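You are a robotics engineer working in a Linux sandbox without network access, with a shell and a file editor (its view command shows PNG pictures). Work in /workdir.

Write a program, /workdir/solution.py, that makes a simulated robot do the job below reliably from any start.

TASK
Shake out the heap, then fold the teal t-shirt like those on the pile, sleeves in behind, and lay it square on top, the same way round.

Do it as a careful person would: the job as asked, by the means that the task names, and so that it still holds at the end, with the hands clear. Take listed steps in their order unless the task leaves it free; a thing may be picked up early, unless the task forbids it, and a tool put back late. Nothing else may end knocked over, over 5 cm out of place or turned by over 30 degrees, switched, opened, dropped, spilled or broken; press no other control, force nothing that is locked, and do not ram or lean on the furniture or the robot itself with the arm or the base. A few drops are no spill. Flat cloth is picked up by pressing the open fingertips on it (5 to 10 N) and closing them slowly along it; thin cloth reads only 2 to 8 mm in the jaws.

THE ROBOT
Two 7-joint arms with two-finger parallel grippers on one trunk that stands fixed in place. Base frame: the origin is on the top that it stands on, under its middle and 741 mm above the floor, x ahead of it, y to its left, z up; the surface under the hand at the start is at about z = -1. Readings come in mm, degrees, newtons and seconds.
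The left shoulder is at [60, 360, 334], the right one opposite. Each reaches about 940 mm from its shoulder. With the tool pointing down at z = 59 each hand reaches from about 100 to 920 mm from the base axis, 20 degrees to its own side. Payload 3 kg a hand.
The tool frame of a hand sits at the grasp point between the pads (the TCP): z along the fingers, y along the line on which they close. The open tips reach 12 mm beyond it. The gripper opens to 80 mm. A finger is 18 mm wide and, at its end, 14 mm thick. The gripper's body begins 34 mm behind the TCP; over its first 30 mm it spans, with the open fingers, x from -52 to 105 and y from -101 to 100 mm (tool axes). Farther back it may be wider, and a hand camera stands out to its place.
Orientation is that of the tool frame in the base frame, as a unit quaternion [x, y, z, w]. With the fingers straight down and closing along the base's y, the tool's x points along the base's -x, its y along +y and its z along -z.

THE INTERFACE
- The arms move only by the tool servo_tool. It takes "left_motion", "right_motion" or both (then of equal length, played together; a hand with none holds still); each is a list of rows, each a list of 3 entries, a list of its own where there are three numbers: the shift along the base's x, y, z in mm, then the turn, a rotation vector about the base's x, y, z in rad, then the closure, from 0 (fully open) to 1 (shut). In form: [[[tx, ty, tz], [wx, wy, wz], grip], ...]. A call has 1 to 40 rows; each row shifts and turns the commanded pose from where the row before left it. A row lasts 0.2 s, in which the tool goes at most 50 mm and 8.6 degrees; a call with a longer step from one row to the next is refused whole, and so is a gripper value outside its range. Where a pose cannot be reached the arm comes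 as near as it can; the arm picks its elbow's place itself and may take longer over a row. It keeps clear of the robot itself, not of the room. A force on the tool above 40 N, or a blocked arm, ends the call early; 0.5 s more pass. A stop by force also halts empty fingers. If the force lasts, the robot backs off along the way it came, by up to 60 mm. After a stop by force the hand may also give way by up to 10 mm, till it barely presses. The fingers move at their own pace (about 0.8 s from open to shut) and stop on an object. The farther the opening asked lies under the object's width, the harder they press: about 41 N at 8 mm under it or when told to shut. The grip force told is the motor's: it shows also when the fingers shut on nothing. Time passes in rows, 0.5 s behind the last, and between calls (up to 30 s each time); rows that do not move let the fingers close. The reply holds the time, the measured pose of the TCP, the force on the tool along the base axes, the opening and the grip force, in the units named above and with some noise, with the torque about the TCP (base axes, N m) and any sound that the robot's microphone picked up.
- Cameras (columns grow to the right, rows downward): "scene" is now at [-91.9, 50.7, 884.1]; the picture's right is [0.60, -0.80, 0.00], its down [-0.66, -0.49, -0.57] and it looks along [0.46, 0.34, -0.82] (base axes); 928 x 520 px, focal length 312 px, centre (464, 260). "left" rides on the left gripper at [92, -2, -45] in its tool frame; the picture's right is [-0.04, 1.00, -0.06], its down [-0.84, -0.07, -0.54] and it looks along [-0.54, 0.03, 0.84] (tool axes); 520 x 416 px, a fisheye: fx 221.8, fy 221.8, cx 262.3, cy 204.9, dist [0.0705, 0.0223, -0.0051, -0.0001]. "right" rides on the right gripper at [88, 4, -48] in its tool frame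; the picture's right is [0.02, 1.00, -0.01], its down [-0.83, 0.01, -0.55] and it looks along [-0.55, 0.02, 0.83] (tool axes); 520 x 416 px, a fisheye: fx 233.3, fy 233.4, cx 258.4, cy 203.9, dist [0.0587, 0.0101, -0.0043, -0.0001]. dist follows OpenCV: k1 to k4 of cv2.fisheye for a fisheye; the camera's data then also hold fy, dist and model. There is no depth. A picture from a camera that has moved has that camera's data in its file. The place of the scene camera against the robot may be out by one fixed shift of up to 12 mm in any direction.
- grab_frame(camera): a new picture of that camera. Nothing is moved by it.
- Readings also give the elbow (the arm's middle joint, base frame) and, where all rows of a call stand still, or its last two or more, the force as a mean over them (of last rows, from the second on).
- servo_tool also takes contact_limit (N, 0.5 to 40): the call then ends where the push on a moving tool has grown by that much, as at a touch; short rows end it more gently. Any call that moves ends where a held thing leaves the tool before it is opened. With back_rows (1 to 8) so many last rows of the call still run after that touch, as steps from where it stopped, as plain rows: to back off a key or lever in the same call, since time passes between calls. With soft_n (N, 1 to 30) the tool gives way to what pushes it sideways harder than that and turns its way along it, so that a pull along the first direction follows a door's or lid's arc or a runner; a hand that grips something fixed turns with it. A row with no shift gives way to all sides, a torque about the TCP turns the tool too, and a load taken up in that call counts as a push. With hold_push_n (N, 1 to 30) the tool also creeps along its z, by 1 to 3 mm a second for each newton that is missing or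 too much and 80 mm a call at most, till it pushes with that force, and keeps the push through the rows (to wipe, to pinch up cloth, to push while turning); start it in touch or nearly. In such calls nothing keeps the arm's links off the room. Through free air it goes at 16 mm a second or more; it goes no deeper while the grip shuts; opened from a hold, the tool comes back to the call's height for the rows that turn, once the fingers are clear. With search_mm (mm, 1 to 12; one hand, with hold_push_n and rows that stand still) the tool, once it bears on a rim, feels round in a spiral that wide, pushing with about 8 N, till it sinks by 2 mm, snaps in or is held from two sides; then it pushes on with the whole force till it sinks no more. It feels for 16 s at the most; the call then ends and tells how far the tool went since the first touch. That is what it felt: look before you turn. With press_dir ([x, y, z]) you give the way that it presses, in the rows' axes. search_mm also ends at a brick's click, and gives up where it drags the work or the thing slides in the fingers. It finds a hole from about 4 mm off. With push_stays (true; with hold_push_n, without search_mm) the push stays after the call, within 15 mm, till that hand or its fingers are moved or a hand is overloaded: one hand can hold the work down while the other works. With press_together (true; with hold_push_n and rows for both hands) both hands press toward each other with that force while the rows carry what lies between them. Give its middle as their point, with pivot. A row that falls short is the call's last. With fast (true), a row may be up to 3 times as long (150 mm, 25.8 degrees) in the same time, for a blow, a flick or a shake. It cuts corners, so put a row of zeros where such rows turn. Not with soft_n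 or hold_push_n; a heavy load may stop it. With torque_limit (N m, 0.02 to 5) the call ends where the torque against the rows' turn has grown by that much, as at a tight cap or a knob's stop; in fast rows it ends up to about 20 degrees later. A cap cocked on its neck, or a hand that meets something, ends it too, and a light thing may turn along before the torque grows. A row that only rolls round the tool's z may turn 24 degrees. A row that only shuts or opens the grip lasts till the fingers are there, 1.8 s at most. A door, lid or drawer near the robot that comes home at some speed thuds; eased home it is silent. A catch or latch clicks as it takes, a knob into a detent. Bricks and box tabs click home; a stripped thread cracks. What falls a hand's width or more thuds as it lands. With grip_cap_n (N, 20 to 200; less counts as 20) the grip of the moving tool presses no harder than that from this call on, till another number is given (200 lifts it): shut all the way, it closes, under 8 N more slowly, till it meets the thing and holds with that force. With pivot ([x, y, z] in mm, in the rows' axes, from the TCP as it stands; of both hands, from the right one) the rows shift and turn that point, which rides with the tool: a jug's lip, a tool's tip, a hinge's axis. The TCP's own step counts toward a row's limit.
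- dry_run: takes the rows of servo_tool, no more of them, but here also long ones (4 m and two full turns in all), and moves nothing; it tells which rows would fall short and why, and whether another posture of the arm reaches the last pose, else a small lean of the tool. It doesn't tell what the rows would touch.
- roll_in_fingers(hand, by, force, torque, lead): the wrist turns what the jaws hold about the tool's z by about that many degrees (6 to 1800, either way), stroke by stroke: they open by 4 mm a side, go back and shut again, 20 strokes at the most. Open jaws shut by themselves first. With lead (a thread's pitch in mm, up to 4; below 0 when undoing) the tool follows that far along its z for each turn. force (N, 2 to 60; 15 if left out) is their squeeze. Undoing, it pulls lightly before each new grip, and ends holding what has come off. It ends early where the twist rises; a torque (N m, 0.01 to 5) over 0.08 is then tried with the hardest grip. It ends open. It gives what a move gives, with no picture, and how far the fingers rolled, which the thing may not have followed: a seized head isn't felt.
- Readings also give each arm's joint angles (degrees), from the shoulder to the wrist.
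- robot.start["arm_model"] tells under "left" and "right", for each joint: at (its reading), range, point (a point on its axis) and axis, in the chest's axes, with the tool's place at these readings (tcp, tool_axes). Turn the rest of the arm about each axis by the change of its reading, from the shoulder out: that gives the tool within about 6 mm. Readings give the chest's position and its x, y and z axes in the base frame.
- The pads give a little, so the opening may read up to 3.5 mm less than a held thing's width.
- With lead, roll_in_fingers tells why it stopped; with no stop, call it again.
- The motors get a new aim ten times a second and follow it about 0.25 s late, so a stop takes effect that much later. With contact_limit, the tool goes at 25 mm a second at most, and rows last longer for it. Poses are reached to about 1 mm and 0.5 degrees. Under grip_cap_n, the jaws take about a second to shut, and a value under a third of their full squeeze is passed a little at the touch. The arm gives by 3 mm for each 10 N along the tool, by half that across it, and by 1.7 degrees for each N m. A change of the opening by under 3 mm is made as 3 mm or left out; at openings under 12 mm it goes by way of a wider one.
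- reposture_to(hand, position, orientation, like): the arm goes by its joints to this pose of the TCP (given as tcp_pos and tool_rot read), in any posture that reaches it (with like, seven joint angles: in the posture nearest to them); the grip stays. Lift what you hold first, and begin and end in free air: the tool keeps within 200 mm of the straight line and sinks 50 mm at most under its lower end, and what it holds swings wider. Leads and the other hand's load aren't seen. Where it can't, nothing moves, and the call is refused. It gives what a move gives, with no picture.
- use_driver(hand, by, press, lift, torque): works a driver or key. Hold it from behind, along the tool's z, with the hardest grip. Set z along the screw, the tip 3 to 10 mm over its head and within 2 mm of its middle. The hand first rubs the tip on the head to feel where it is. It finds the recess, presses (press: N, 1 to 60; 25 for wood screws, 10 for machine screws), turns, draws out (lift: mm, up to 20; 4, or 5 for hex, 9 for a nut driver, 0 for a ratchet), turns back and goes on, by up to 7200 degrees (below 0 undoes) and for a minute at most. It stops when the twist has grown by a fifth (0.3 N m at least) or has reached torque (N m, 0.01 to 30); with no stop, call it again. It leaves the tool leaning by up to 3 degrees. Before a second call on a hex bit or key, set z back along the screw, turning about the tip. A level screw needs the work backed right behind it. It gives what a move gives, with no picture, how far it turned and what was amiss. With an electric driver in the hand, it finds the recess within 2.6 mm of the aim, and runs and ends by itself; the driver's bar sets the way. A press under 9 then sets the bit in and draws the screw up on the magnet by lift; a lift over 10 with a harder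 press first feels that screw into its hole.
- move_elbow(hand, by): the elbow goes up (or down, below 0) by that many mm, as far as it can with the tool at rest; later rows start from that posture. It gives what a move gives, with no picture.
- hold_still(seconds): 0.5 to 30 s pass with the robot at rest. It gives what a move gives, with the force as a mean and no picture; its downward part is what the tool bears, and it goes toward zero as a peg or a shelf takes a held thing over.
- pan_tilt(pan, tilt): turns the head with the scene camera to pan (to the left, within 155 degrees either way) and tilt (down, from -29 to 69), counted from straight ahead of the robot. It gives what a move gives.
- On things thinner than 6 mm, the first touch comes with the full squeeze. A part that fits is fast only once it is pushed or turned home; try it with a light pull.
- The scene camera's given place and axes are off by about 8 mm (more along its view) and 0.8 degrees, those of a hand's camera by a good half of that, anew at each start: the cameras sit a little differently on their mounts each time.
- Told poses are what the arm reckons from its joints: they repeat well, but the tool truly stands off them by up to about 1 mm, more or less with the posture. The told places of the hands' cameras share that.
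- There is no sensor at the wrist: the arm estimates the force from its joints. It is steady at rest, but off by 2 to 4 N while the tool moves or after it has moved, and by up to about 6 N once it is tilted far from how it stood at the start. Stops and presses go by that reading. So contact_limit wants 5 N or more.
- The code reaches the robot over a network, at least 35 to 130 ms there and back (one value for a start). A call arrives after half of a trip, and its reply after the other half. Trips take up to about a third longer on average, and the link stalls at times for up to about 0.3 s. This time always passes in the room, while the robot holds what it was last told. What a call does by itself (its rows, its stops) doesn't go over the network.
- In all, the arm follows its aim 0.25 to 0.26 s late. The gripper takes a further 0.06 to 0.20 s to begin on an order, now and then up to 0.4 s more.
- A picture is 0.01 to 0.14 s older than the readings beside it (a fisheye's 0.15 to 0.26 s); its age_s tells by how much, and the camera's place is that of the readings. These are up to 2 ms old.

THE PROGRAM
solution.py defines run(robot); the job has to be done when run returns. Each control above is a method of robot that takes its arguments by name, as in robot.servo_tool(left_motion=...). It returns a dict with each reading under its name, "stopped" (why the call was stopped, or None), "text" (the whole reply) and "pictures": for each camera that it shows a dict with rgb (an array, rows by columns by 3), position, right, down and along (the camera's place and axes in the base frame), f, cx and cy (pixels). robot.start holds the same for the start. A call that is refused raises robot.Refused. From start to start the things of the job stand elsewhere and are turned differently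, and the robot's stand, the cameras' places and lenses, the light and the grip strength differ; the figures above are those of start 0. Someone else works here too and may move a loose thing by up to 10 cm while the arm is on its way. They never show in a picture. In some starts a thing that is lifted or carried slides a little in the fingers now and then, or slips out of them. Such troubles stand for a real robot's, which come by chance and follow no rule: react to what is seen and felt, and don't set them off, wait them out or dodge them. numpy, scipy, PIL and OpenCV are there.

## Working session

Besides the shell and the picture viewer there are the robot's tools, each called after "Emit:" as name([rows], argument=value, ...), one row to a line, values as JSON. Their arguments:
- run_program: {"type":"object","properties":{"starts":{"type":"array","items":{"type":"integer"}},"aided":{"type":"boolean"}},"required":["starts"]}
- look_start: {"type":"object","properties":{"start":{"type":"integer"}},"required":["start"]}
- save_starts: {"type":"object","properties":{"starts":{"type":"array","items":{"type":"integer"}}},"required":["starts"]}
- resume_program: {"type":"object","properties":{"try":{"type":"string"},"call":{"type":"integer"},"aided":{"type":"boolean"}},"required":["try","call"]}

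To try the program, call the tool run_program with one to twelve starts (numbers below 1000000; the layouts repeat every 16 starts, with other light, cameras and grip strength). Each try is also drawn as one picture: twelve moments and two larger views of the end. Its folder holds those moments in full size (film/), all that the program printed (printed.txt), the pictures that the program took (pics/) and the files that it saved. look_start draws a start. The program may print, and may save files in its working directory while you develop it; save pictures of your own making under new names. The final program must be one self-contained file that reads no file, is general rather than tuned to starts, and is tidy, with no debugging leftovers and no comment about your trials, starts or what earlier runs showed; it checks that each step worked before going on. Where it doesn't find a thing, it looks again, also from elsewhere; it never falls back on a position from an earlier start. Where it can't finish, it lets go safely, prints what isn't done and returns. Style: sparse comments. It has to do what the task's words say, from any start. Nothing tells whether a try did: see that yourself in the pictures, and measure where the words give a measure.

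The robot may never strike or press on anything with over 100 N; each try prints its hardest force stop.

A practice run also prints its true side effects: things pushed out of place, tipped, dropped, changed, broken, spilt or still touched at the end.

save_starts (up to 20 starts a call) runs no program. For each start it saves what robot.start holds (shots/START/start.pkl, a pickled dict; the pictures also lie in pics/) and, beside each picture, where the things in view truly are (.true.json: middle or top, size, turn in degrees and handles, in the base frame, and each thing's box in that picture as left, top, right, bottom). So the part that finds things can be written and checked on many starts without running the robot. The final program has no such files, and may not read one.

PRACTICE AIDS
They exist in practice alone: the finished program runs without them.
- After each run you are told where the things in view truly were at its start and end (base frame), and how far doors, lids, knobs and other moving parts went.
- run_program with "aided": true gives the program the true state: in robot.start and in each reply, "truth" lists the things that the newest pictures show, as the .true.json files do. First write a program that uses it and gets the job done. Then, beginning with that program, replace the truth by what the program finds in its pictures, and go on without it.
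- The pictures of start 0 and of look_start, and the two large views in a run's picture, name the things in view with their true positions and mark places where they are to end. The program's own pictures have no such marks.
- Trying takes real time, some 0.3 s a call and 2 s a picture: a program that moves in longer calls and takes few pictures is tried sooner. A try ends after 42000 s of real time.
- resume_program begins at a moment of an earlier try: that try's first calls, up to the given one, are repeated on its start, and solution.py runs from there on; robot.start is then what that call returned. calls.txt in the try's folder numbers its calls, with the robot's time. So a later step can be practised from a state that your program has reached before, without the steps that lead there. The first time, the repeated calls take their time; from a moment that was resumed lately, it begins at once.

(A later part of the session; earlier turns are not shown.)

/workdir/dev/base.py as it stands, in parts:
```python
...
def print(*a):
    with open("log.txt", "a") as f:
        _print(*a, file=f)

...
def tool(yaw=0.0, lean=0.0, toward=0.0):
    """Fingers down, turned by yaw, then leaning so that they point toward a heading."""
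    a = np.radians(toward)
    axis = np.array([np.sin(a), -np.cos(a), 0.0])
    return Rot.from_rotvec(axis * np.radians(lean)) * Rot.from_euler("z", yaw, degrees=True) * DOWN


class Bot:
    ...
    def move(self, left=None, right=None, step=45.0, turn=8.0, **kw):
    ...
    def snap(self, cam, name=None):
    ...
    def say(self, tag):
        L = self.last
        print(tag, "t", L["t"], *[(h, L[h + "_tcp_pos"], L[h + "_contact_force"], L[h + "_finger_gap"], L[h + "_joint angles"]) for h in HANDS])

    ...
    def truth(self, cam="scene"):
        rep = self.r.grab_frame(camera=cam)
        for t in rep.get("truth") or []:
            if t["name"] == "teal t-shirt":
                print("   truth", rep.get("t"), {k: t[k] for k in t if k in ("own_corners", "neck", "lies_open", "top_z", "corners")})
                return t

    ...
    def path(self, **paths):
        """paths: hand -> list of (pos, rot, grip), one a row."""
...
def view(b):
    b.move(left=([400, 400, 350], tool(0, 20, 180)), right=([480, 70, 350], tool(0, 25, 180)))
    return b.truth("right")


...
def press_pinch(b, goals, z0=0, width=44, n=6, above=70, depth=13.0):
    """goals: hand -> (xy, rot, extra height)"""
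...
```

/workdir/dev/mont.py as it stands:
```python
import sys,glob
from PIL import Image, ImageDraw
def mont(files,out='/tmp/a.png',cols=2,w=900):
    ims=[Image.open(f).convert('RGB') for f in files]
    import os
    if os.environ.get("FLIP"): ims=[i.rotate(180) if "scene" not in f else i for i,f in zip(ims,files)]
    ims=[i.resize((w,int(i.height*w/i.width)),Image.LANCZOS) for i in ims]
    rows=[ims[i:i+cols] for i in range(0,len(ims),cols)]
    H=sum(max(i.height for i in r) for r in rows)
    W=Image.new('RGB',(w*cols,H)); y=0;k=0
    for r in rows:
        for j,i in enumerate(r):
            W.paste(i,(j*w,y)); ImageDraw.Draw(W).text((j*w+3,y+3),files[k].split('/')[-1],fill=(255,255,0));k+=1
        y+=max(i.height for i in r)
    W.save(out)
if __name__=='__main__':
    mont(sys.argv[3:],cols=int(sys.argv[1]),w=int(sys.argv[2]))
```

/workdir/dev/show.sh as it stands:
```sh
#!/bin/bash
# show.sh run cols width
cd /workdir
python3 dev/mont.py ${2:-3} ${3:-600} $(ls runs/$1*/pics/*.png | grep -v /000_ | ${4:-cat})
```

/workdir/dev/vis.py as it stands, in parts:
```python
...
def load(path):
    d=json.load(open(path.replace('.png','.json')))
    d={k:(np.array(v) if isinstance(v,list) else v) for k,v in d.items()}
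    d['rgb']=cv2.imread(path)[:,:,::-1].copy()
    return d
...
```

```bash
cd /workdir; FLIP=1 dev/show.sh 024 2 700 "tail -4"; cat runs/024_start0/log.txt | grep -v "^near\|^low" | cut -c1-400; tail -1 runs/024_start0/calls.txt
```

```text
posed t 186.7 ('left', [519.7, 199.8, 160.1], [2.6, -0.1, -0.5], 31.7, [-10.1, 5.9, 26.8, 142.5, 33.8, 29.7, -99.7]) ('right', [540.4, -90.1, 160.7], [-0.6, 0.9, -0.8], 32.2, [0.6, 14.9, 26.4, 131.7, 24.8, 29.4, -88.6])
62 {'stopped': None, 'text': 'every row is in reach', 'every row is in reach': '', 'truth': [{'name': 'teal t-shirt', 'centre': [334.0, 42.0, 7.0], 'corners': [[173.0, -59.0, 9.0], [560.0, -30.0, 1.0], [551.0, 156.0, 5.0], [140.0, 101.0, 4.0]], 'top_z': 46.0, 'own_corners': [[551.0, 98.0, 13.0], [543.0, 31.0, 12.0], [219.0, 75.0, 13.0], [228.0, -3.0, 16.0]], 'lies_open': 0.49, 'neck': [149.0, 31.0
68 {'stopped': None, 'text': 'every row is in reach', 'every row is in reach': '', 'truth': [{'name': 'teal t-shirt', 'centre': [334.0, 42.0, 7.0], 'corners': [[173.0, -59.0, 9.0], [560.0, -30.0, 1.0], [551.0, 156.0, 5.0], [140.0, 101.0, 4.0]], 'top_z': 46.0, 'own_corners': [[551.0, 98.0, 13.0], [543.0, 31.0, 12.0], [219.0, 75.0, 13.0], [228.0, -3.0, 16.0]], 'lies_open': 0.49, 'neck': [149.0, 31.0
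74 {'stopped': None, 'text': 'every row is in reach', 'every row is in reach': '', 'truth': [{'name': 'teal t-shirt', 'centre': [334.0, 42.0, 7.0], 'corners': [[173.0, -59.0, 9.0], [560.0, -30.0, 1.0], [551.0, 156.0, 5.0], [140.0, 101.0, 4.0]], 'top_z': 46.0, 'own_corners': [[551.0, 98.0, 13.0], [543.0, 31.0, 12.0], [219.0, 75.0, 13.0], [228.0, -3.0, 16.0]], 'lies_open': 0.49, 'neck': [149.0, 31.0
80 {'stopped': None, 'text': 'every row is in reach', 'every row is in reach': '', 'truth': [{'name': 'teal t-shirt', 'centre': [334.0, 42.0, 7.0], 'corners': [[173.0, -59.0, 9.0], [560.0, -30.0, 1.0], [551.0, 156.0, 5.0], [140.0, 101.0, 4.0]], 'top_z': 46.0, 'own_corners': [[551.0, 98.0, 13.0], [543.0, 31.0, 12.0], [219.0, 75.0, 13.0], [228.0, -3.0, 16.0]], 'lies_open': 0.49, 'neck': [149.0, 31.0
90 {'stopped': None, 'text': 'every row is in reach', 'every row is in reach': '', 'truth': [{'name': 'teal t-shirt', 'centre': [334.0, 42.0, 7.0], 'corners': [[173.0, -59.0, 9.0], [560.0, -30.0, 1.0], [551.0, 156.0, 5.0], [140.0, 101.0, 4.0]], 'top_z': 46.0, 'own_corners': [[551.0, 98.0, 13.0], [543.0, 31.0, 12.0], [219.0, 75.0, 13.0], [228.0, -3.0, 16.0]], 'lies_open': 0.49, 'neck': [149.0, 31.0
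100 {'stopped': None, 'text': 'every row is in reach', 'every row is in reach': '', 'truth': [{'name': 'teal t-shirt', 'centre': [334.0, 42.0, 7.0], 'corners': [[173.0, -59.0, 9.0], [560.0, -30.0, 1.0], [551.0, 156.0, 5.0], [140.0, 101.0, 4.0]], 'top_z': 46.0, 'own_corners': [[551.0, 98.0, 13.0], [543.0, 31.0, 12.0], [219.0, 75.0, 13.0], [228.0, -3.0, 16.0]], 'lies_open': 0.49, 'neck': [149.0, 31.
pinch t 199.2 ('left', [531.7, 124.8, 18.0], [-1.0, -3.0, 2.0], 5.2, [-2.6, 34.8, 26.7, 133.0, 23.7, 8.5, -91.4]) ('right', [538.5, -10.6, 17.6], [0.8, 0.8, 2.3], 7.7, [11.3, 40.3, 23.1, 121.0, 17.3, 13.2, -81.6])
go t 200.6 ('left', [471.2, 121.0, 174.3], [0.9, -1.3, -1.1], 5.2, [-10.7, 1.3, 39.4, 146.3, 37.1, 27.0, -90.8]) ('right', [478.4, -15.8, 172.9], [-0.7, 0.6, -1.8], 7.4, [4.7, 11.8, 32.9, 135.5, 25.4, 25.7, -78.7])
   truth None {'corners': [[185.0, -58.0, 10.0], [485.0, -33.0, 168.0], [486.0, 139.0, 161.0], [149.0, 102.0, 2.0]], 'top_z': 185.0, 'own_corners': [[484.0, 103.0, 179.0], [484.0, 25.0, 179.0], [231.0, 77.0, 12.0], [243.0, -4.0, 16.0]], 'lies_open': 0.4, 'neck': [158.0, 32.0, 1.0]}
   truth None {'corners': [[185.0, -58.0, 10.0], [485.0, -33.0, 168.0], [487.0, 139.0, 161.0], [150.0, 102.0, 3.0]], 'top_z': 186.0, 'own_corners': [[484.0, 103.0, 179.0], [485.0, 25.0, 179.0], [231.0, 77.0, 12.0], [243.0, -4.0, 17.0]], 'lies_open': 0.4, 'neck': [158.0, 32.0, 1.0]}
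go t 205.2 ('left', [254.8, 108.7, 133.5], [1.5, -2.8, -0.2], 5.2, [16.9, -18.6, 46.9, 171.1, 82.7, 21.3, -101.4]) ('right', [257.9, -26.8, 130.8], [1.9, 1.4, 0.7], 7.4, [-47.2, 42.9, 81.9, 159.1, -82.9, 24.2, 15.2])
   truth None {'corners': [[185.0, -58.0, 9.0], [364.0, -46.0, 4.0], [346.0, 134.0, 11.0], [150.0, 102.0, 3.0]], 'top_z': 138.0, 'own_corners': [[267.0, 90.0, 138.0], [264.0, 16.0, 134.0], [231.0, 77.0, 12.0], [243.0, -3.0, 17.0]], 'lies_open': 0.25, 'neck': [158.0, 32.0, 1.0]}
go t 211.2 ('left', [144.4, 102.9, 129.7], [0.7, -2.4, 0.3], 36.4, [110.2, -15.3, -21.5, 171.9, 113.5, -6.4, -113.3]) ('right', [152.1, -33.2, 130.7], [-0.9, 1.3, -2.5], 36.4, [-7.1, 2.0, 59.1, 159.3, -110.1, -12.5, 70.8])
   truth None {'corners': [[185.0, -58.0, 9.0], [364.0, -46.0, 4.0], [345.0, 134.0, 11.0], [150.0, 102.0, 2.0]], 'top_z': 55.0, 'own_corners': [[259.0, 75.0, 52.0], [180.0, 11.0, 4.0], [232.0, 77.0, 11.0], [245.0, -6.0, 8.0]], 'lies_open': 0.26, 'neck': [158.0, 32.0, 1.0]}
175.95853686332703
132 216.5 s grab_frame
```

View /tmp/a.png

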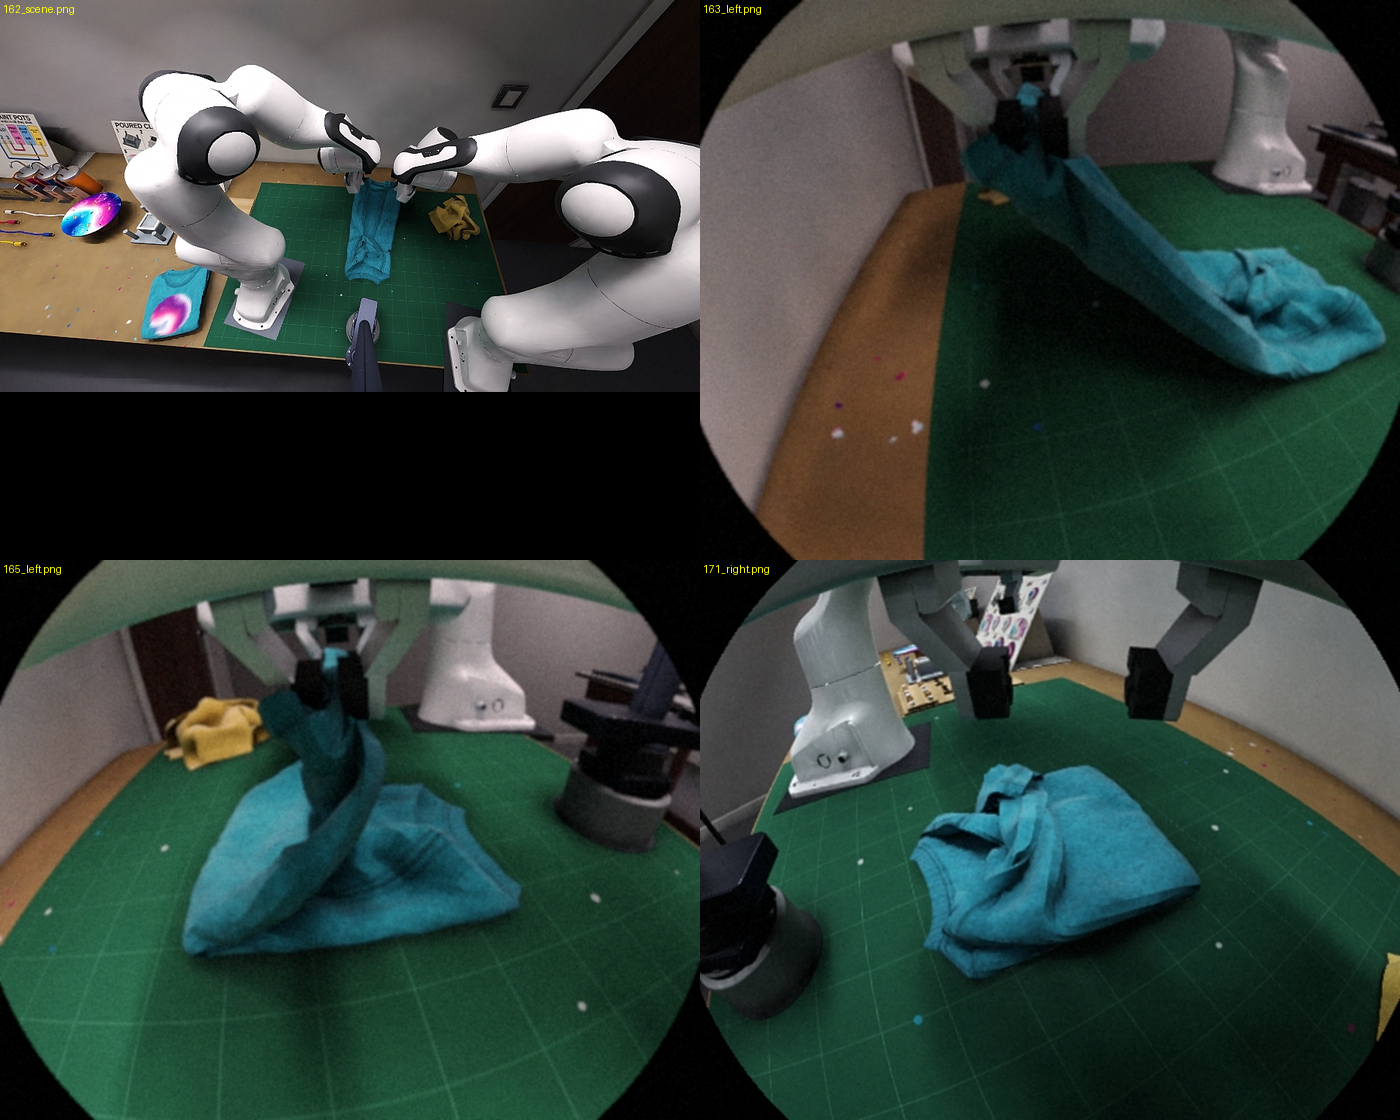

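```bash
cd /workdir; tail -24 runs/024_start0/calls.txt | tr '\n' ';'; python3 -c "
import pickle
s=pickle.load(open('shots/0/start.pkl','rb'))
for h in ('left',):
    m=s['arm_model'][h]
    print(m)
"; cat > dev/e19.py <<'EOF'

def P(u, v):
    a = np.radians(3.3)
    return (np.array([555, 58]) + u * np.array([-np.sin(a), np.cos(a)]) - v * np.array([np.cos(a), np.sin(a)])).tolist()


def run(robot):
    import time
    t0 = time.time()
    b = Bot(robot)
    U = 68
    def go(*pts):
        b.path(left=[([*P(U, v), z], None, None) for v, z in pts], right=[([*P(-U, v), z], None, None) for v, z in pts])
        b.say("go")
    go((50, 185), (20, 195), (-10, 205))
    t = b.truth("left")
    vn = 555 - t["neck"][0]
    go((vn - 280, 195), (vn - 240, 185), (vn - 200, 180), (vn - 165, 175), (vn - 130, 165), (vn - 95, 145), (vn - 65, 115), (vn - 45, 80), (vn - 35, 36))
    b.truth("left")
    b.move(left=(None, None, .55), right=(None, None, .55))
    go((vn - 15, 38), (vn + 5, 44), (vn + 5, 90))
    b.move(left=([400, 330, 250], tool(-40)), right=([400, -100, 250], tool(40)))
    view(b)
    print(time.time() - t0)
EOF
cat dev/base.py dev/e19.py > solution.py
```

```text
109 179.8 s servo_tool;110 180.0 s grab_frame;111 183.8 s reposture_to;112 186.7 s reposture_to;113 186.8 s dry_run;114 186.9 s dry_run;115 187.0 s dry_run;116 187.3 s dry_run;117 187.4 s dry_run;118 187.6 s dry_run;119 188.9 s servo_tool;120 190.0 s servo_tool;121 191.0 s servo_tool;122 199.2 s servo_tool;123 200.6 s servo_tool;124 200.8 s grab_frame;125 200.9 s grab_frame;126 205.2 s servo_tool;127 205.3 s grab_frame;128 206.5 s servo_tool;129 211.2 s servo_tool;130 215.5 s servo_tool;131 216.4 s servo_tool;132 216.5 s grab_frame;{'at': [-21.74, -24.61, -0.04, 144.5, -0.06, 60.12, -21.78], 'range': [[-164.0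, 164.0], [-99.0, 99.0], [-164.0, 164.0], [6.0, 174.0], [-164.0, 164.0], [-33.0, 179.0], [-209.0, 119.0]], 'point': [[60.0, 360.0, 0.0], [60.0, 360.0, 0.0], [-62.2, 311.3, 287.3], [7.4, 339.1, 321.7], [354.8, 477.8, 201.9], [354.8, 477.8, 201.9], [436.5, 510.5, 94.9]], 'axis': [[0.0, 0.0, -1.0], [-0.3704, 0.9289, 0.0], [0.3868, 0.1542, -0.9092], [-0.3709, 0.9287, -0.0003], [-0.8052, -0.3215, 0.4983], [-0.3705, 0.9288, 0.0006], [0.0003, -0.0005, 1.0]], 'slides': [False, False, False, False, False, False, False], 'tcp': [436.5, 510.5, -5.1], 'tool_axes': [[-1.0, 0.0006, 0.0003], [0.0006, 1.0, 0.0005], [-0.0003, 0.0005, -1.0]]}
```

Emit:
resume_program(try="024_start0", call=123, aided=true)

```text
start 0: the program ran to its end; ended at 218 s after 9 calls; force stops 0; side effects: none; picture: runs/025_start0/film.png
truly, at the start (base frame, mm): teal t-shirt middle [365.0, 460.0, 31.0], its own corners (two of the hem, then the upper outer ends) [[289.0, 437.0, 0.0], [357.0, 462.0, 0.0], [436.0, 376.0, 0.0], [294.0, 522.0, 0.0]], the middle of its top edge [451.0, 458.0, 4.0], 21% lying open; centre cap middle [239.0, 645.0, 18.0], turned 101.0 degrees; clock movement middle [296.0, 733.0, 31.0], turned -79.0 degrees; hour hand middle [192.0, 622.0, 16.0], turned -169.0 degrees; hour marker middle [158.0, 558.0, 15.0], turned 101.0 degrees; dial nut middle [227.0, 704.0, 16.0], turned 101.0 degrees; quarter marker middle [150.0, 598.0, 15.0], turned 101.0 degrees; clock parts board middle [214.0, 671.0, 8.0], turned -79.0 degrees; yellow towel middle [488.0, -278.0, 23.0], its own corners [[384.0, -259.0, 21.0], [464.0, -347.0, 0.0], [582.0, -244.0, 0.0], [415.0, -225.0, 0.0]], 19% lying open; hour marker middle [143.0, 637.0, 15.0], turned 101.0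 degrees; hour marker middle [117.0, 550.0, 15.0], turned 101.0 degrees
truly, at the end (base frame, mm): teal t-shirt middle [375.0, 48.0, 12.0], its own corners (two of the hem, then the upper outer ends) [[249.0, 89.0, 1.0], [269.0, 16.0, 2.0], [354.0, 91.0, 11.0], [364.0, 6.0, 9.0]], the middle of its top edge [277.0, 48.0, 1.0], 26% lying open; yellow towel middle [488.0, -278.0, 23.0], its own corners [[384.0, -259.0, 21.0], [464.0, -347.0, 0.0], [582.0, -244.0, 0.0], [415.0, -225.0, 0.0]], 19% lying open; hour marker middle [117.0, 550.0, 15.0], turned 101.0 degrees; quarter marker middle [150.0, 598.0, 15.0], turned 101.0 degrees
```

```bash
cd /workdir; FLIP=1 dev/show.sh 025 3 600 "tail -3"; cat runs/025_start0/log.txt | grep -v "^near\|^low" | cut -c1-330; tail -1 runs/025_start0/calls.txt
```

```text
go t 201.9 ('left', [561.3, 127.0, 205.2], [1.3, -0.7, -0.9], 5.2, [-11.8, 10.0, 34.1, 131.1, 22.2, 34.5, -83.3]) ('right', [569.7, -9.5, 205.1], [-0.7, 0.9, -0.5], 7.4, [5.1, 19.6, 27.6, 118.3, 15.8, 36.3, -74.7])
   truth None {'corners': [[301.0, -43.0, 10.0], [576.0, -27.0, 200.0], [577.0, 146.0, 193.0], [272.0, 118.0, 1.0]], 'top_z': 217.0, 'own_corners': [[574.0, 109.0, 209.0], [575.0, 32.0, 211.0], [353.0, 90.0, 12.0], [361.0, 8.0, 15.0]], 'lies_open': 0.36, 'neck': [277.0, 48.0, 1.0]}
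go t 206.6 ('left', [307.5, 110.9, 35.9], [0.0, -0.7, 0.2], 5.2, [-44.6, 47.6, 55.8, 154.4, -110.5, 19.3, 24.3]) ('right', [316.2, -23.9, 37.1], [0.7, 0.1, -0.3], 7.4, [2.8, 32.5, 52.0, 150.8, 56.2, -12.3, -103.1])
   truth None {'corners': [[302.0, -43.0, 8.0], [476.0, -38.0, 14.0], [460.0, 138.0, 13.0], [275.0, 119.0, 6.0]], 'top_z': 44.0, 'own_corners': [[320.0, 93.0, 40.0], [321.0, 19.0, 40.0], [354.0, 91.0, 10.0], [364.0, 6.0, 9.0]], 'lies_open': 0.25, 'neck': [277.0, 48.0, 1.0]}
go t 213.9 ('left', [268.7, 109.6, 90.3], [0.4, -1.2, -2.0], 36.4, [-48.7, 28.5, 67.0, 163.3, -99.4, 7.4, 26.1]) ('right', [275.5, -26.3, 89.4], [-1.0, 1.2, -0.9], 36.4, [-4.2, 17.9, 66.4, 158.0, 62.9, -5.4, -97.8])
   truth None {'corners': [[274.0, -38.0, 9.0], [477.0, -38.0, 13.0], [461.0, 138.0, 12.0], [252.0, 121.0, 12.0]], 'top_z': 36.0, 'own_corners': [[249.0, 89.0, 1.0], [269.0, 16.0, 2.0], [354.0, 91.0, 11.0], [364.0, 6.0, 9.0]], 'lies_open': 0.26, 'neck': [277.0, 48.0, 1.0]}
124.47062230110168
132 217.8 s grab_frame
```

View /tmp/a.png

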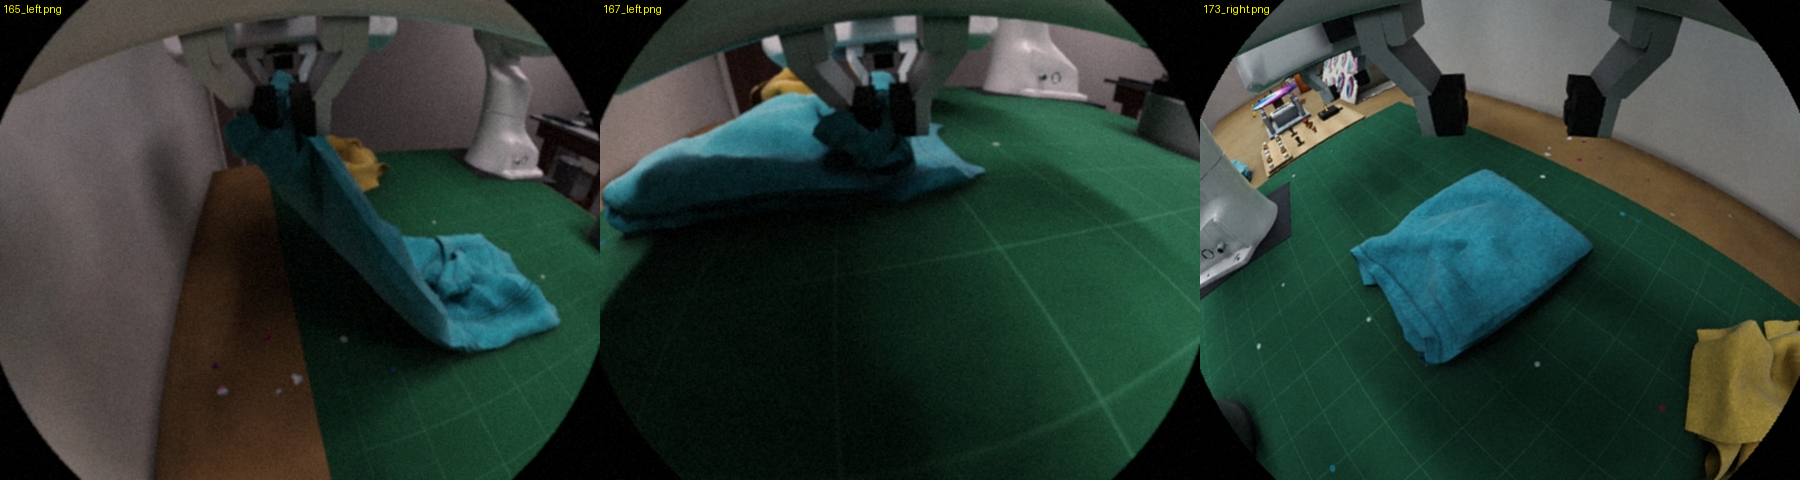

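```bash
cd /workdir; cat > dev/e20.py <<'EOF'

def run(robot):
    import time
    t0 = time.time()
    b = Bot(robot)
    RL = tool(-85, 20, 275)
    b.last = robot.reposture_to(hand="right", position=[420, -190, 170], orientation=tool(90, 38, 90).as_quat().tolist(), like=[75.9, -28.4, -61.6, 167.9, 37.0, 19.5, -109.2])
    b.last = robot.reposture_to(hand="left", position=[450, 80, 160], orientation=RL.as_quat().tolist(), like=[15, 20, 20, 130, 20, 30, -70])
    press_pinch(b, {"left": ([449, 48], RL, 5)}, width=50, above=80)
    b.snap("right")
    b.path(left=[([x, 48 + (x - 449) * .087, z], None, None) for x, z in ((447, 50), (435, 90), (410, 130), (380, 160))])
    b.snap("right")
    b.path(left=[([x, 48 + (x - 449) * .087, z], None, None) for x, z in ((360, 190), (360, 220), (380, 250))])
    b.snap("right")
    b.say("up")
    b.snap("left")
    b.snap("scene")
    print(time.time() - t0)
EOF
cat dev/base.py dev/e20.py > solution.py
```

```text
(no output)
```

Emit:
resume_program(try="025_start0", call=132, aided=true)

```text
start 0: the program ran to its end; ended at 244 s after 13 calls; force stops 0; side effects: class tee is still touched; picture: runs/026_start0/film.png
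truly, at the start (base frame, mm): teal t-shirt middle [365.0, 460.0, 31.0], its own corners (two of the hem, then the upper outer ends) [[289.0, 437.0, 0.0], [357.0, 462.0, 0.0], [436.0, 376.0, 0.0], [294.0, 522.0, 0.0]], the middle of its top edge [451.0, 458.0, 4.0], 21% lying open; centre cap middle [239.0, 645.0, 18.0], turned 101.0 degrees; clock movement middle [296.0, 733.0, 31.0], turned -79.0 degrees; hour hand middle [192.0, 622.0, 16.0], turned -169.0 degrees; hour marker middle [158.0, 558.0, 15.0], turned 101.0 degrees; dial nut middle [227.0, 704.0, 16.0], turned 101.0 degrees; quarter marker middle [150.0, 598.0, 15.0], turned 101.0 degrees; clock parts board middle [214.0, 671.0, 8.0], turned -79.0 degrees; yellow towel middle [488.0, -278.0, 23.0], its own corners [[384.0, -259.0, 21.0], [464.0, -347.0, 0.0], [582.0, -244.0, 0.0], [415.0, -225.0, 0.0]], 19% lying open; hour marker middle [143.0, 637.0, 15.0], turned 101.0 degrees; hour marker middle [117.0, 550.0, 15.0], turned 101.0 degrees
truly, at the end (base frame, mm): teal t-shirt middle [377.0, 39.0, 151.0], its own corners (two of the hem, then the upper outer ends) [[344.0, 97.0, 28.0], [344.0, 24.0, 59.0], [385.0, 72.0, 124.0], [357.0, -2.0, 142.0]], the middle of its top edge [379.0, 32.0, 33.0], 10% lying open; yellow towel middle [488.0, -278.0, 23.0], its own corners [[384.0, -259.0, 21.0], [464.0, -347.0, 0.0], [582.0, -244.0, 0.0], [415.0, -225.0, 0.0]], 19% lying open
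```

```bash
cd /workdir; FLIP=1 dev/show.sh 026 3 600 "tail -5"; cat runs/026_start0/log.txt | cut -c1-360; tail -1 runs/026_start0/calls.txt
```

```text
near t 230.2 ('left', [449.1, 47.8, 29.1], [1.2, -1.1, 0.0], 50.2, [3.9, 32.5, 33.0, 141.2, 23.9, -1.6, -78.3]) ('right', [420.1, -190.5, 170.1], [-0.8, 2.3, -1.0], 36.4, [81.8, -20.0, -66.8, 159.8, 46.6, 25.4, -117.3])
low t 231.2 ('left', [449.6, 48.2, 21.3], [0.6, -3.5, 8.9], 50.4, [5.1, 33.5, 31.7, 140.5, 23.6, -1.5, -78.0]) ('right', [420.1, -190.4, 170.2], [-0.6, 2.6, -1.3], 36.4, [81.9, -20.0, -66.8, 159.7, 46.6, 25.4, -117.3])
pinch t 239.5 ('left', [449.4, 48.2, 19.1], [0.0, -1.6, 5.0], 7.7, [5.1, 34.1, 31.7, 140.7, 23.5, -3.0, -78.1]) ('right', [420.1, -190.4, 170.2], [-1.0, 2.4, -1.4], 36.4, [81.9, -20.0, -66.8, 159.7, 46.6, 25.4, -117.3])
   truth 1 {'name': 'teal t-shirt', 'centre': [380.0, 47.0, 11.0], 'corners': [[282.0, -34.0, 13.0], [482.0, -30.0, 16.0], [468.0, 129.0, 11.0], [262.0, 115.0, 10.0]], 'top_z': 38.0, 'own_corners': [[255.0, 94.0, 1.0], [277.0, 16.0, 3.0], [355.0, 91.0, 11.0], [368.0, 8.0, 15.0]], 'lies_open': 0.24, 'neck': [280.0, 49.0, 1.0]}
   truth 2 {'name': 'teal t-shirt', 'centre': [360.0, 42.0, 69.0], 'corners': [[287.0, -38.0, 6.0], [420.0, -28.0, 143.0], [419.0, 112.0, 127.0], [282.0, 127.0, 5.0]], 'top_z': 170.0, 'own_corners': [[275.0, 94.0, 1.0], [289.0, 17.0, 3.0], [365.0, 79.0, 40.0], [349.0, -1.0, 57.0]], 'lies_open': 0.14, 'neck': [296.0, 50.0, 1.0]}
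   truth 3 {'name': 'teal t-shirt', 'centre': [376.0, 39.0, 151.0], 'corners': [[324.0, -16.0, 76.0], [416.0, -31.0, 234.0], [428.0, 103.0, 217.0], [329.0, 104.0, 53.0]], 'top_z': 261.0, 'own_corners': [[352.0, 98.0, 27.0], [335.0, 27.0, 60.0], [387.0, 71.0, 124.0], [352.0, 0.0, 143.0]], 'lies_open': 0.1, 'neck': [368.0, 36.0, 34.0]}
up t 243.9 ('left', [379.9, 41.7, 249.6], [1.5, -0.2, -1.8], 4.0, [-3.4, -20.5, 47.2, 150.2, 48.1, 38.4, -78.1]) ('right', [420.1, -190.4, 170.1], [0.4, 2.4, -1.1], 36.4, [81.9, -20.0, -66.8, 159.7, 46.6, 25.4, -117.3])
   truth 4 {'name': 'teal t-shirt', 'centre': [374.0, 40.0, 151.0], 'corners': [[322.0, -17.0, 77.0], [416.0, -31.0, 234.0], [426.0, 105.0, 217.0], [321.0, 105.0, 55.0]], 'top_z': 261.0, 'own_corners': [[343.0, 99.0, 28.0], [333.0, 27.0, 61.0], [384.0, 72.0, 124.0], [351.0, 0.0, 143.0]], 'lies_open': 0.1, 'neck': [363.0, 37.0, 34.0]}
   truth 5 {'name': 'teal t-shirt', 'centre': [376.0, 39.0, 151.0], 'corners': [[330.0, -19.0, 75.0], [417.0, -31.0, 235.0], [421.0, 110.0, 217.0], [319.0, 102.0, 55.0]], 'top_z': 261.0, 'own_corners': [[342.0, 98.0, 28.0], [341.0, 24.0, 59.0], [384.0, 72.0, 124.0], [356.0, -2.0, 142.0]], 'lies_open': 0.1, 'neck': [375.0, 33.0, 33.0]}
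128.26119923591614
145 244.3 s grab_frame
```

View /tmp/a.png

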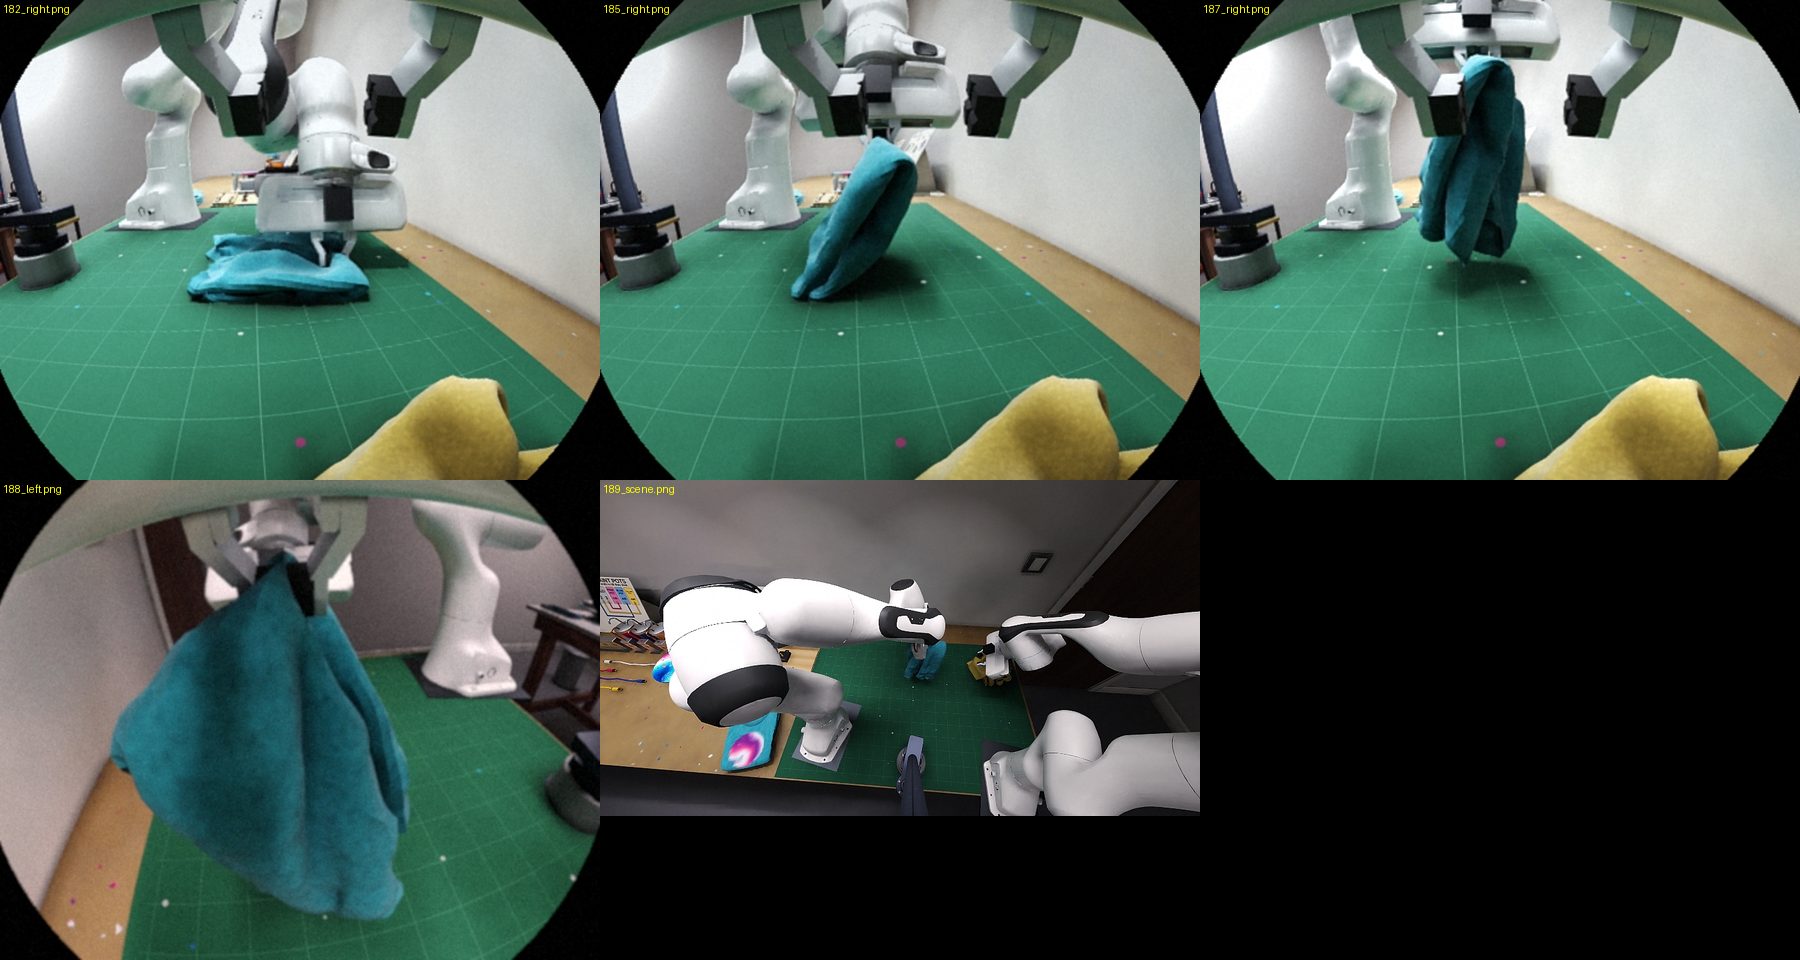

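```bash
cd /workdir; cat > dev/e21.py <<'EOF'

def run(robot):
    import time
    t0 = time.time()
    b = Bot(robot)
    RL = tool(-79, 20, 281)
    a = np.radians(11)
    e = np.array([np.cos(a), np.sin(a)])
    C = np.array([22, 648.])
    def go(*pts):
        b.path(left=[([*(C + s * e), 35 + z], RL, None) for s, z in pts])
        b.say("go")
    for p in ([430, 150, 330], [440, 360, 330], [330, 560, 330], [170, 650, 330]):
        b.move(left=(p, RL), step=35)
        b.say("carry")
    b.move(left=([*(C + 10 * e), 275], RL), step=25)
    b.last = robot.hold_still(seconds=1)
    b.snap("scene")
    go((10, 226), (-10, 216), (-30, 206), (-50, 196), (-70, 185), (-90, 171), (-110, 155))
    b.snap("scene")
    b.snap("left")
    go((-130, 135), (-145, 115), (-160, 92), (-170, 70), (-176, 48), (-178, 26))
    b.snap("left")
    b.move(left=(None, None, .4))
    go((-188, 40), (-198, 70), (-198, 120))
    b.move(left=([-40, 700, 220], tool(-90, 0, 270)))
    b.snap("left")
    b.move(left=([230, 680, 330], tool(-60)))
    b.snap("scene")
    print(time.time() - t0)
EOF
cat dev/base.py dev/e21.py > solution.py
```

```text
(no output)
```

Emit:
resume_program(try="026_start0", call=145, aided=true)

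```text
start 0: the program ran to its end; ended at 267 s after 18 calls; force stops 0; side effects: none; picture: runs/027_start0/film.png
truly, at the start (base frame, mm): teal t-shirt middle [365.0, 460.0, 31.0], its own corners (two of the hem, then the upper outer ends) [[289.0, 437.0, 0.0], [357.0, 462.0, 0.0], [436.0, 376.0, 0.0], [294.0, 522.0, 0.0]], the middle of its top edge [451.0, 458.0, 4.0], 21% lying open; centre cap middle [239.0, 645.0, 18.0], turned 101.0 degrees; clock movement middle [296.0, 733.0, 31.0], turned -79.0 degrees; hour hand middle [192.0, 622.0, 16.0], turned -169.0 degrees; hour marker middle [158.0, 558.0, 15.0], turned 101.0 degrees; dial nut middle [227.0, 704.0, 16.0], turned 101.0 degrees; quarter marker middle [150.0, 598.0, 15.0], turned 101.0 degrees; clock parts board middle [214.0, 671.0, 8.0], turned -79.0 degrees; yellow towel middle [488.0, -278.0, 23.0], its own corners [[384.0, -259.0, 21.0], [464.0, -347.0, 0.0], [582.0, -244.0, 0.0], [415.0, -225.0, 0.0]], 19% lying open; hour marker middle [143.0, 637.0, 15.0], turned 101.0 degrees; hour marker middle [117.0, 550.0, 15.0], turned 101.0 degrees
truly, at the end (base frame, mm): teal t-shirt middle [-96.0, 625.0, 53.0], its own corners (two of the hem, then the upper outer ends) [[-9.0, 686.0, 41.0], [-59.0, 620.0, 39.0], [-69.0, 662.0, 56.0], [-86.0, 583.0, 53.0]], the middle of its top edge [19.0, 616.0, 43.0], 24% lying open; yellow towel middle [488.0, -278.0, 23.0], its own corners [[384.0, -259.0, 21.0], [464.0, -347.0, 0.0], [582.0, -244.0, 0.0], [415.0, -225.0, 0.0]], 19% lying open; dial nut middle [227.0, 704.0, 16.0], turned 101.0 degrees; centre cap middle [239.0, 645.0, 18.0], turned 101.0 degrees; hour hand middle [192.0, 622.0, 16.0], turned -169.0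 degrees; rubber washer middle [216.0, 763.0, 15.0], turned 101.0 degrees; clock movement middle [296.0, 733.0, 31.0], turned -79.0 degrees; hour marker middle [135.0, 676.0, 15.0], turned 101.0 degrees; minute hand middle [171.0, 733.0, 16.0], turned -169.0 degrees; hour marker middle [143.0, 637.0, 15.0], turned 101.0 degrees; clock parts board middle [214.0, 671.0, 8.0], turned -79.0 degrees; quarter marker middle [128.0, 715.0, 15.0], turned 101.0 degrees; quarter marker middle [150.0, 598.0, 15.0], turned 101.0 degrees; hour marker middle [120.0, 755.0, 15.0], turned 101.0 degrees; hour marker middle [94.0, 668.0, 15.0], turned 101.0 degrees; hour marker middle [101.0, 629.0, 15.0], turned 101.0 degrees
```

```bash
cd /workdir; FLIP=1 dev/show.sh 027 3 620 "tail -6"; cat runs/027_start0/log.txt | sed "s/('right.*//" | cut -c1-360; tail -1 runs/027_start0/calls.txt
```

```text
carry t 245.9 ('left', [430.5, 150.8, 330.3], [0.2, -2.2, -2.0], 4.0, [-9.5, -31.3, 31.7, 148.1, 41.5, 55.4, -82.3]) 
carry t 247.7 ('left', [439.8, 360.3, 329.6], [2.1, -1.3, 0.3], 4.0, [-20.6, -30.5, 11.2, 149.4, 29.0, 64.0, -103.7]) 
carry t 249.9 ('left', [329.2, 559.2, 329.6], [2.5, -1.7, -1.8], 4.0, [-35.5, -31.8, -8.8, 148.9, 12.6, 73.6, -126.1]) 
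carry t 251.8 ('left', [170.6, 649.7, 330.8], [0.6, -3.0, -0.2], 4.0, [-47.2, -34.6, -24.5, 147.4, -2.2, 81.2, -144.0]) 
   truth 1 {'name': 'teal t-shirt', 'centre': [28.0, 647.0, 174.0], 'corners': [[-22.0, 592.0, 101.0], [73.0, 579.0, 258.0], [75.0, 713.0, 221.0], [-30.0, 697.0, 83.0]], 'top_z': 287.0, 'own_corners': [[-3.0, 688.0, 50.0], [-15.0, 636.0, 86.0], [36.0, 680.0, 149.0], [6.0, 606.0, 167.0]], 'lies_open': 0.1, 'neck': [27.0, 635.0, 59.0]}
   truth 1 {'name': 'folded teal t-shirt', 'centre': [-76.0, 629.0, 28.0], 'corners': [[-208.0, 642.0, 29.0], [-149.0, 515.0, 28.0], [44.0, 582.0, 34.0], [-35.0, 750.0, 36.0]], 'top_z': 39.0}
   truth 1 {'name': 'folded teal t-shirt', 'centre': [-73.0, 637.0, 9.0], 'corners': [[-204.0, 656.0, 12.0], [-151.0, 527.0, 11.0], [44.0, 584.0, 15.0], [-27.0, 755.0, 16.0]], 'top_z': 19.0}
go t 257.8 ('left', [-86.0, 627.2, 190.5], [1.7, -2.2, -0.4], 4.0, [-65.5, -27.4, -52.9, 157.1, -28.1, 64.7, -172.6]) 
   truth 2 {'name': 'teal t-shirt', 'centre': [-60.0, 629.0, 100.0], 'corners': [[-107.0, 552.0, 101.0], [21.0, 574.0, 51.0], [58.0, 657.0, 30.0], [-64.0, 714.0, 66.0]], 'top_z': 202.0, 'own_corners': [[-7.0, 687.0, 40.0], [-60.0, 622.0, 41.0], [-53.0, 660.0, 73.0], [-82.0, 585.0, 64.0]], 'lies_open': 0.16, 'neck': [25.0, 617.0, 42.0]}
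   truth 2 {'name': 'folded teal t-shirt', 'centre': [-76.0, 629.0, 28.0], 'corners': [[-208.0, 642.0, 29.0], [-149.0, 515.0, 28.0], [44.0, 581.0, 34.0], [-35.0, 750.0, 36.0]], 'top_z': 39.0}
   truth 2 {'name': 'folded teal t-shirt', 'centre': [-73.0, 637.0, 9.0], 'corners': [[-204.0, 656.0, 12.0], [-151.0, 527.0, 11.0], [44.0, 584.0, 15.0], [-27.0, 755.0, 16.0]], 'top_z': 19.0}
   truth 3 {'name': 'teal t-shirt', 'centre': [-60.0, 629.0, 100.0], 'corners': [[-107.0, 552.0, 101.0], [21.0, 574.0, 51.0], [58.0, 657.0, 30.0], [-64.0, 714.0, 66.0]], 'top_z': 202.0, 'own_corners': [[-7.0, 687.0, 40.0], [-60.0, 622.0, 41.0], [-53.0, 660.0, 73.0], [-82.0, 585.0, 63.0]], 'lies_open': 0.16, 'neck': [25.0, 617.0, 42.0]}
   truth 3 {'name': 'folded teal t-shirt', 'centre': [-76.0, 629.0, 28.0], 'corners': [[-208.0, 642.0, 29.0], [-149.0, 515.0, 28.0], [44.0, 581.0, 34.0], [-35.0, 750.0, 36.0]], 'top_z': 39.0}
   truth 3 {'name': 'folded teal t-shirt', 'centre': [-73.0, 637.0, 9.0], 'corners': [[-204.0, 656.0, 12.0], [-151.0, 527.0, 11.0], [44.0, 584.0, 15.0], [-27.0, 755.0, 16.0]], 'top_z': 19.0}
go t 259.8 ('left', [-152.7, 613.7, 59.9], [0.8, -0.1, 0.5], 4.0, [-74.2, 14.6, -48.4, 155.7, 6.4, 33.4, -208.5]) 
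   truth 4 {'name': 'teal t-shirt', 'centre': [-98.0, 624.0, 52.0], 'corners': [[-179.0, 531.0, 52.0], [19.0, 568.0, 46.0], [20.0, 694.0, 43.0], [-169.0, 695.0, 61.0]], 'top_z': 89.0, 'own_corners': [[-10.0, 686.0, 42.0], [-62.0, 620.0, 39.0], [-73.0, 661.0, 56.0], [-88.0, 583.0, 51.0]], 'lies_open': 0.23, 'neck': [19.0, 618.0, 44.0]}
   truth 4 {'name': 'folded teal t-shirt', 'centre': [-76.0, 628.0, 27.0], 'corners': [[-209.0, 642.0, 28.0], [-150.0, 515.0, 27.0], [44.0, 581.0, 34.0], [-35.0, 750.0, 36.0]], 'top_z': 39.0}
   truth 4 {'name': 'folded teal t-shirt', 'centre': [-73.0, 637.0, 8.0], 'corners': [[-204.0, 656.0, 11.0], [-151.0, 527.0, 10.0], [44.0, 584.0, 15.0], [-27.0, 755.0, 16.0]], 'top_z': 19.0}
go t 262.6 ('left', [-172.6, 610.2, 156.1], [2.8, -1.6, -1.6], 47.9, [-76.0, -11.4, -54.6, 153.6, -23.5, 53.7, -190.2]) 
   truth 5 {'name': 'teal t-shirt', 'centre': [-96.0, 625.0, 53.0], 'corners': [[-183.0, 529.0, 51.0], [20.0, 566.0, 41.0], [23.0, 696.0, 42.0], [-166.0, 700.0, 58.0]], 'top_z': 87.0, 'own_corners': [[-9.0, 686.0, 41.0], [-59.0, 620.0, 39.0], [-69.0, 662.0, 56.0], [-86.0, 583.0, 53.0]], 'lies_open': 0.24, 'neck': [19.0, 616.0, 43.0]}
   truth 5 {'name': 'folded teal t-shirt', 'centre': [-76.0, 628.0, 27.0], 'corners': [[-208.0, 641.0, 29.0], [-149.0, 515.0, 27.0], [44.0, 581.0, 34.0], [-35.0, 750.0, 36.0]], 'top_z': 39.0}
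   truth 5 {'name': 'folded teal t-shirt', 'centre': [-73.0, 637.0, 8.0], 'corners': [[-204.0, 656.0, 12.0], [-151.0, 527.0, 10.0], [44.0, 584.0, 15.0], [-27.0, 756.0, 16.0]], 'top_z': 19.0}
   truth 6 {'name': 'teal t-shirt', 'centre': [-96.0, 625.0, 53.0], 'corners': [[-183.0, 529.0, 51.0], [20.0, 566.0, 41.0], [23.0, 696.0, 42.0], [-166.0, 700.0, 58.0]], 'top_z': 87.0, 'own_corners': [[-9.0, 686.0, 41.0], [-59.0, 620.0, 39.0], [-69.0, 662.0, 56.0], [-86.0, 583.0, 53.0]], 'lies_open': 0.24, 'neck': [19.0, 616.0, 43.0]}
131.5586235523224
163 267.2 s grab_frame
```

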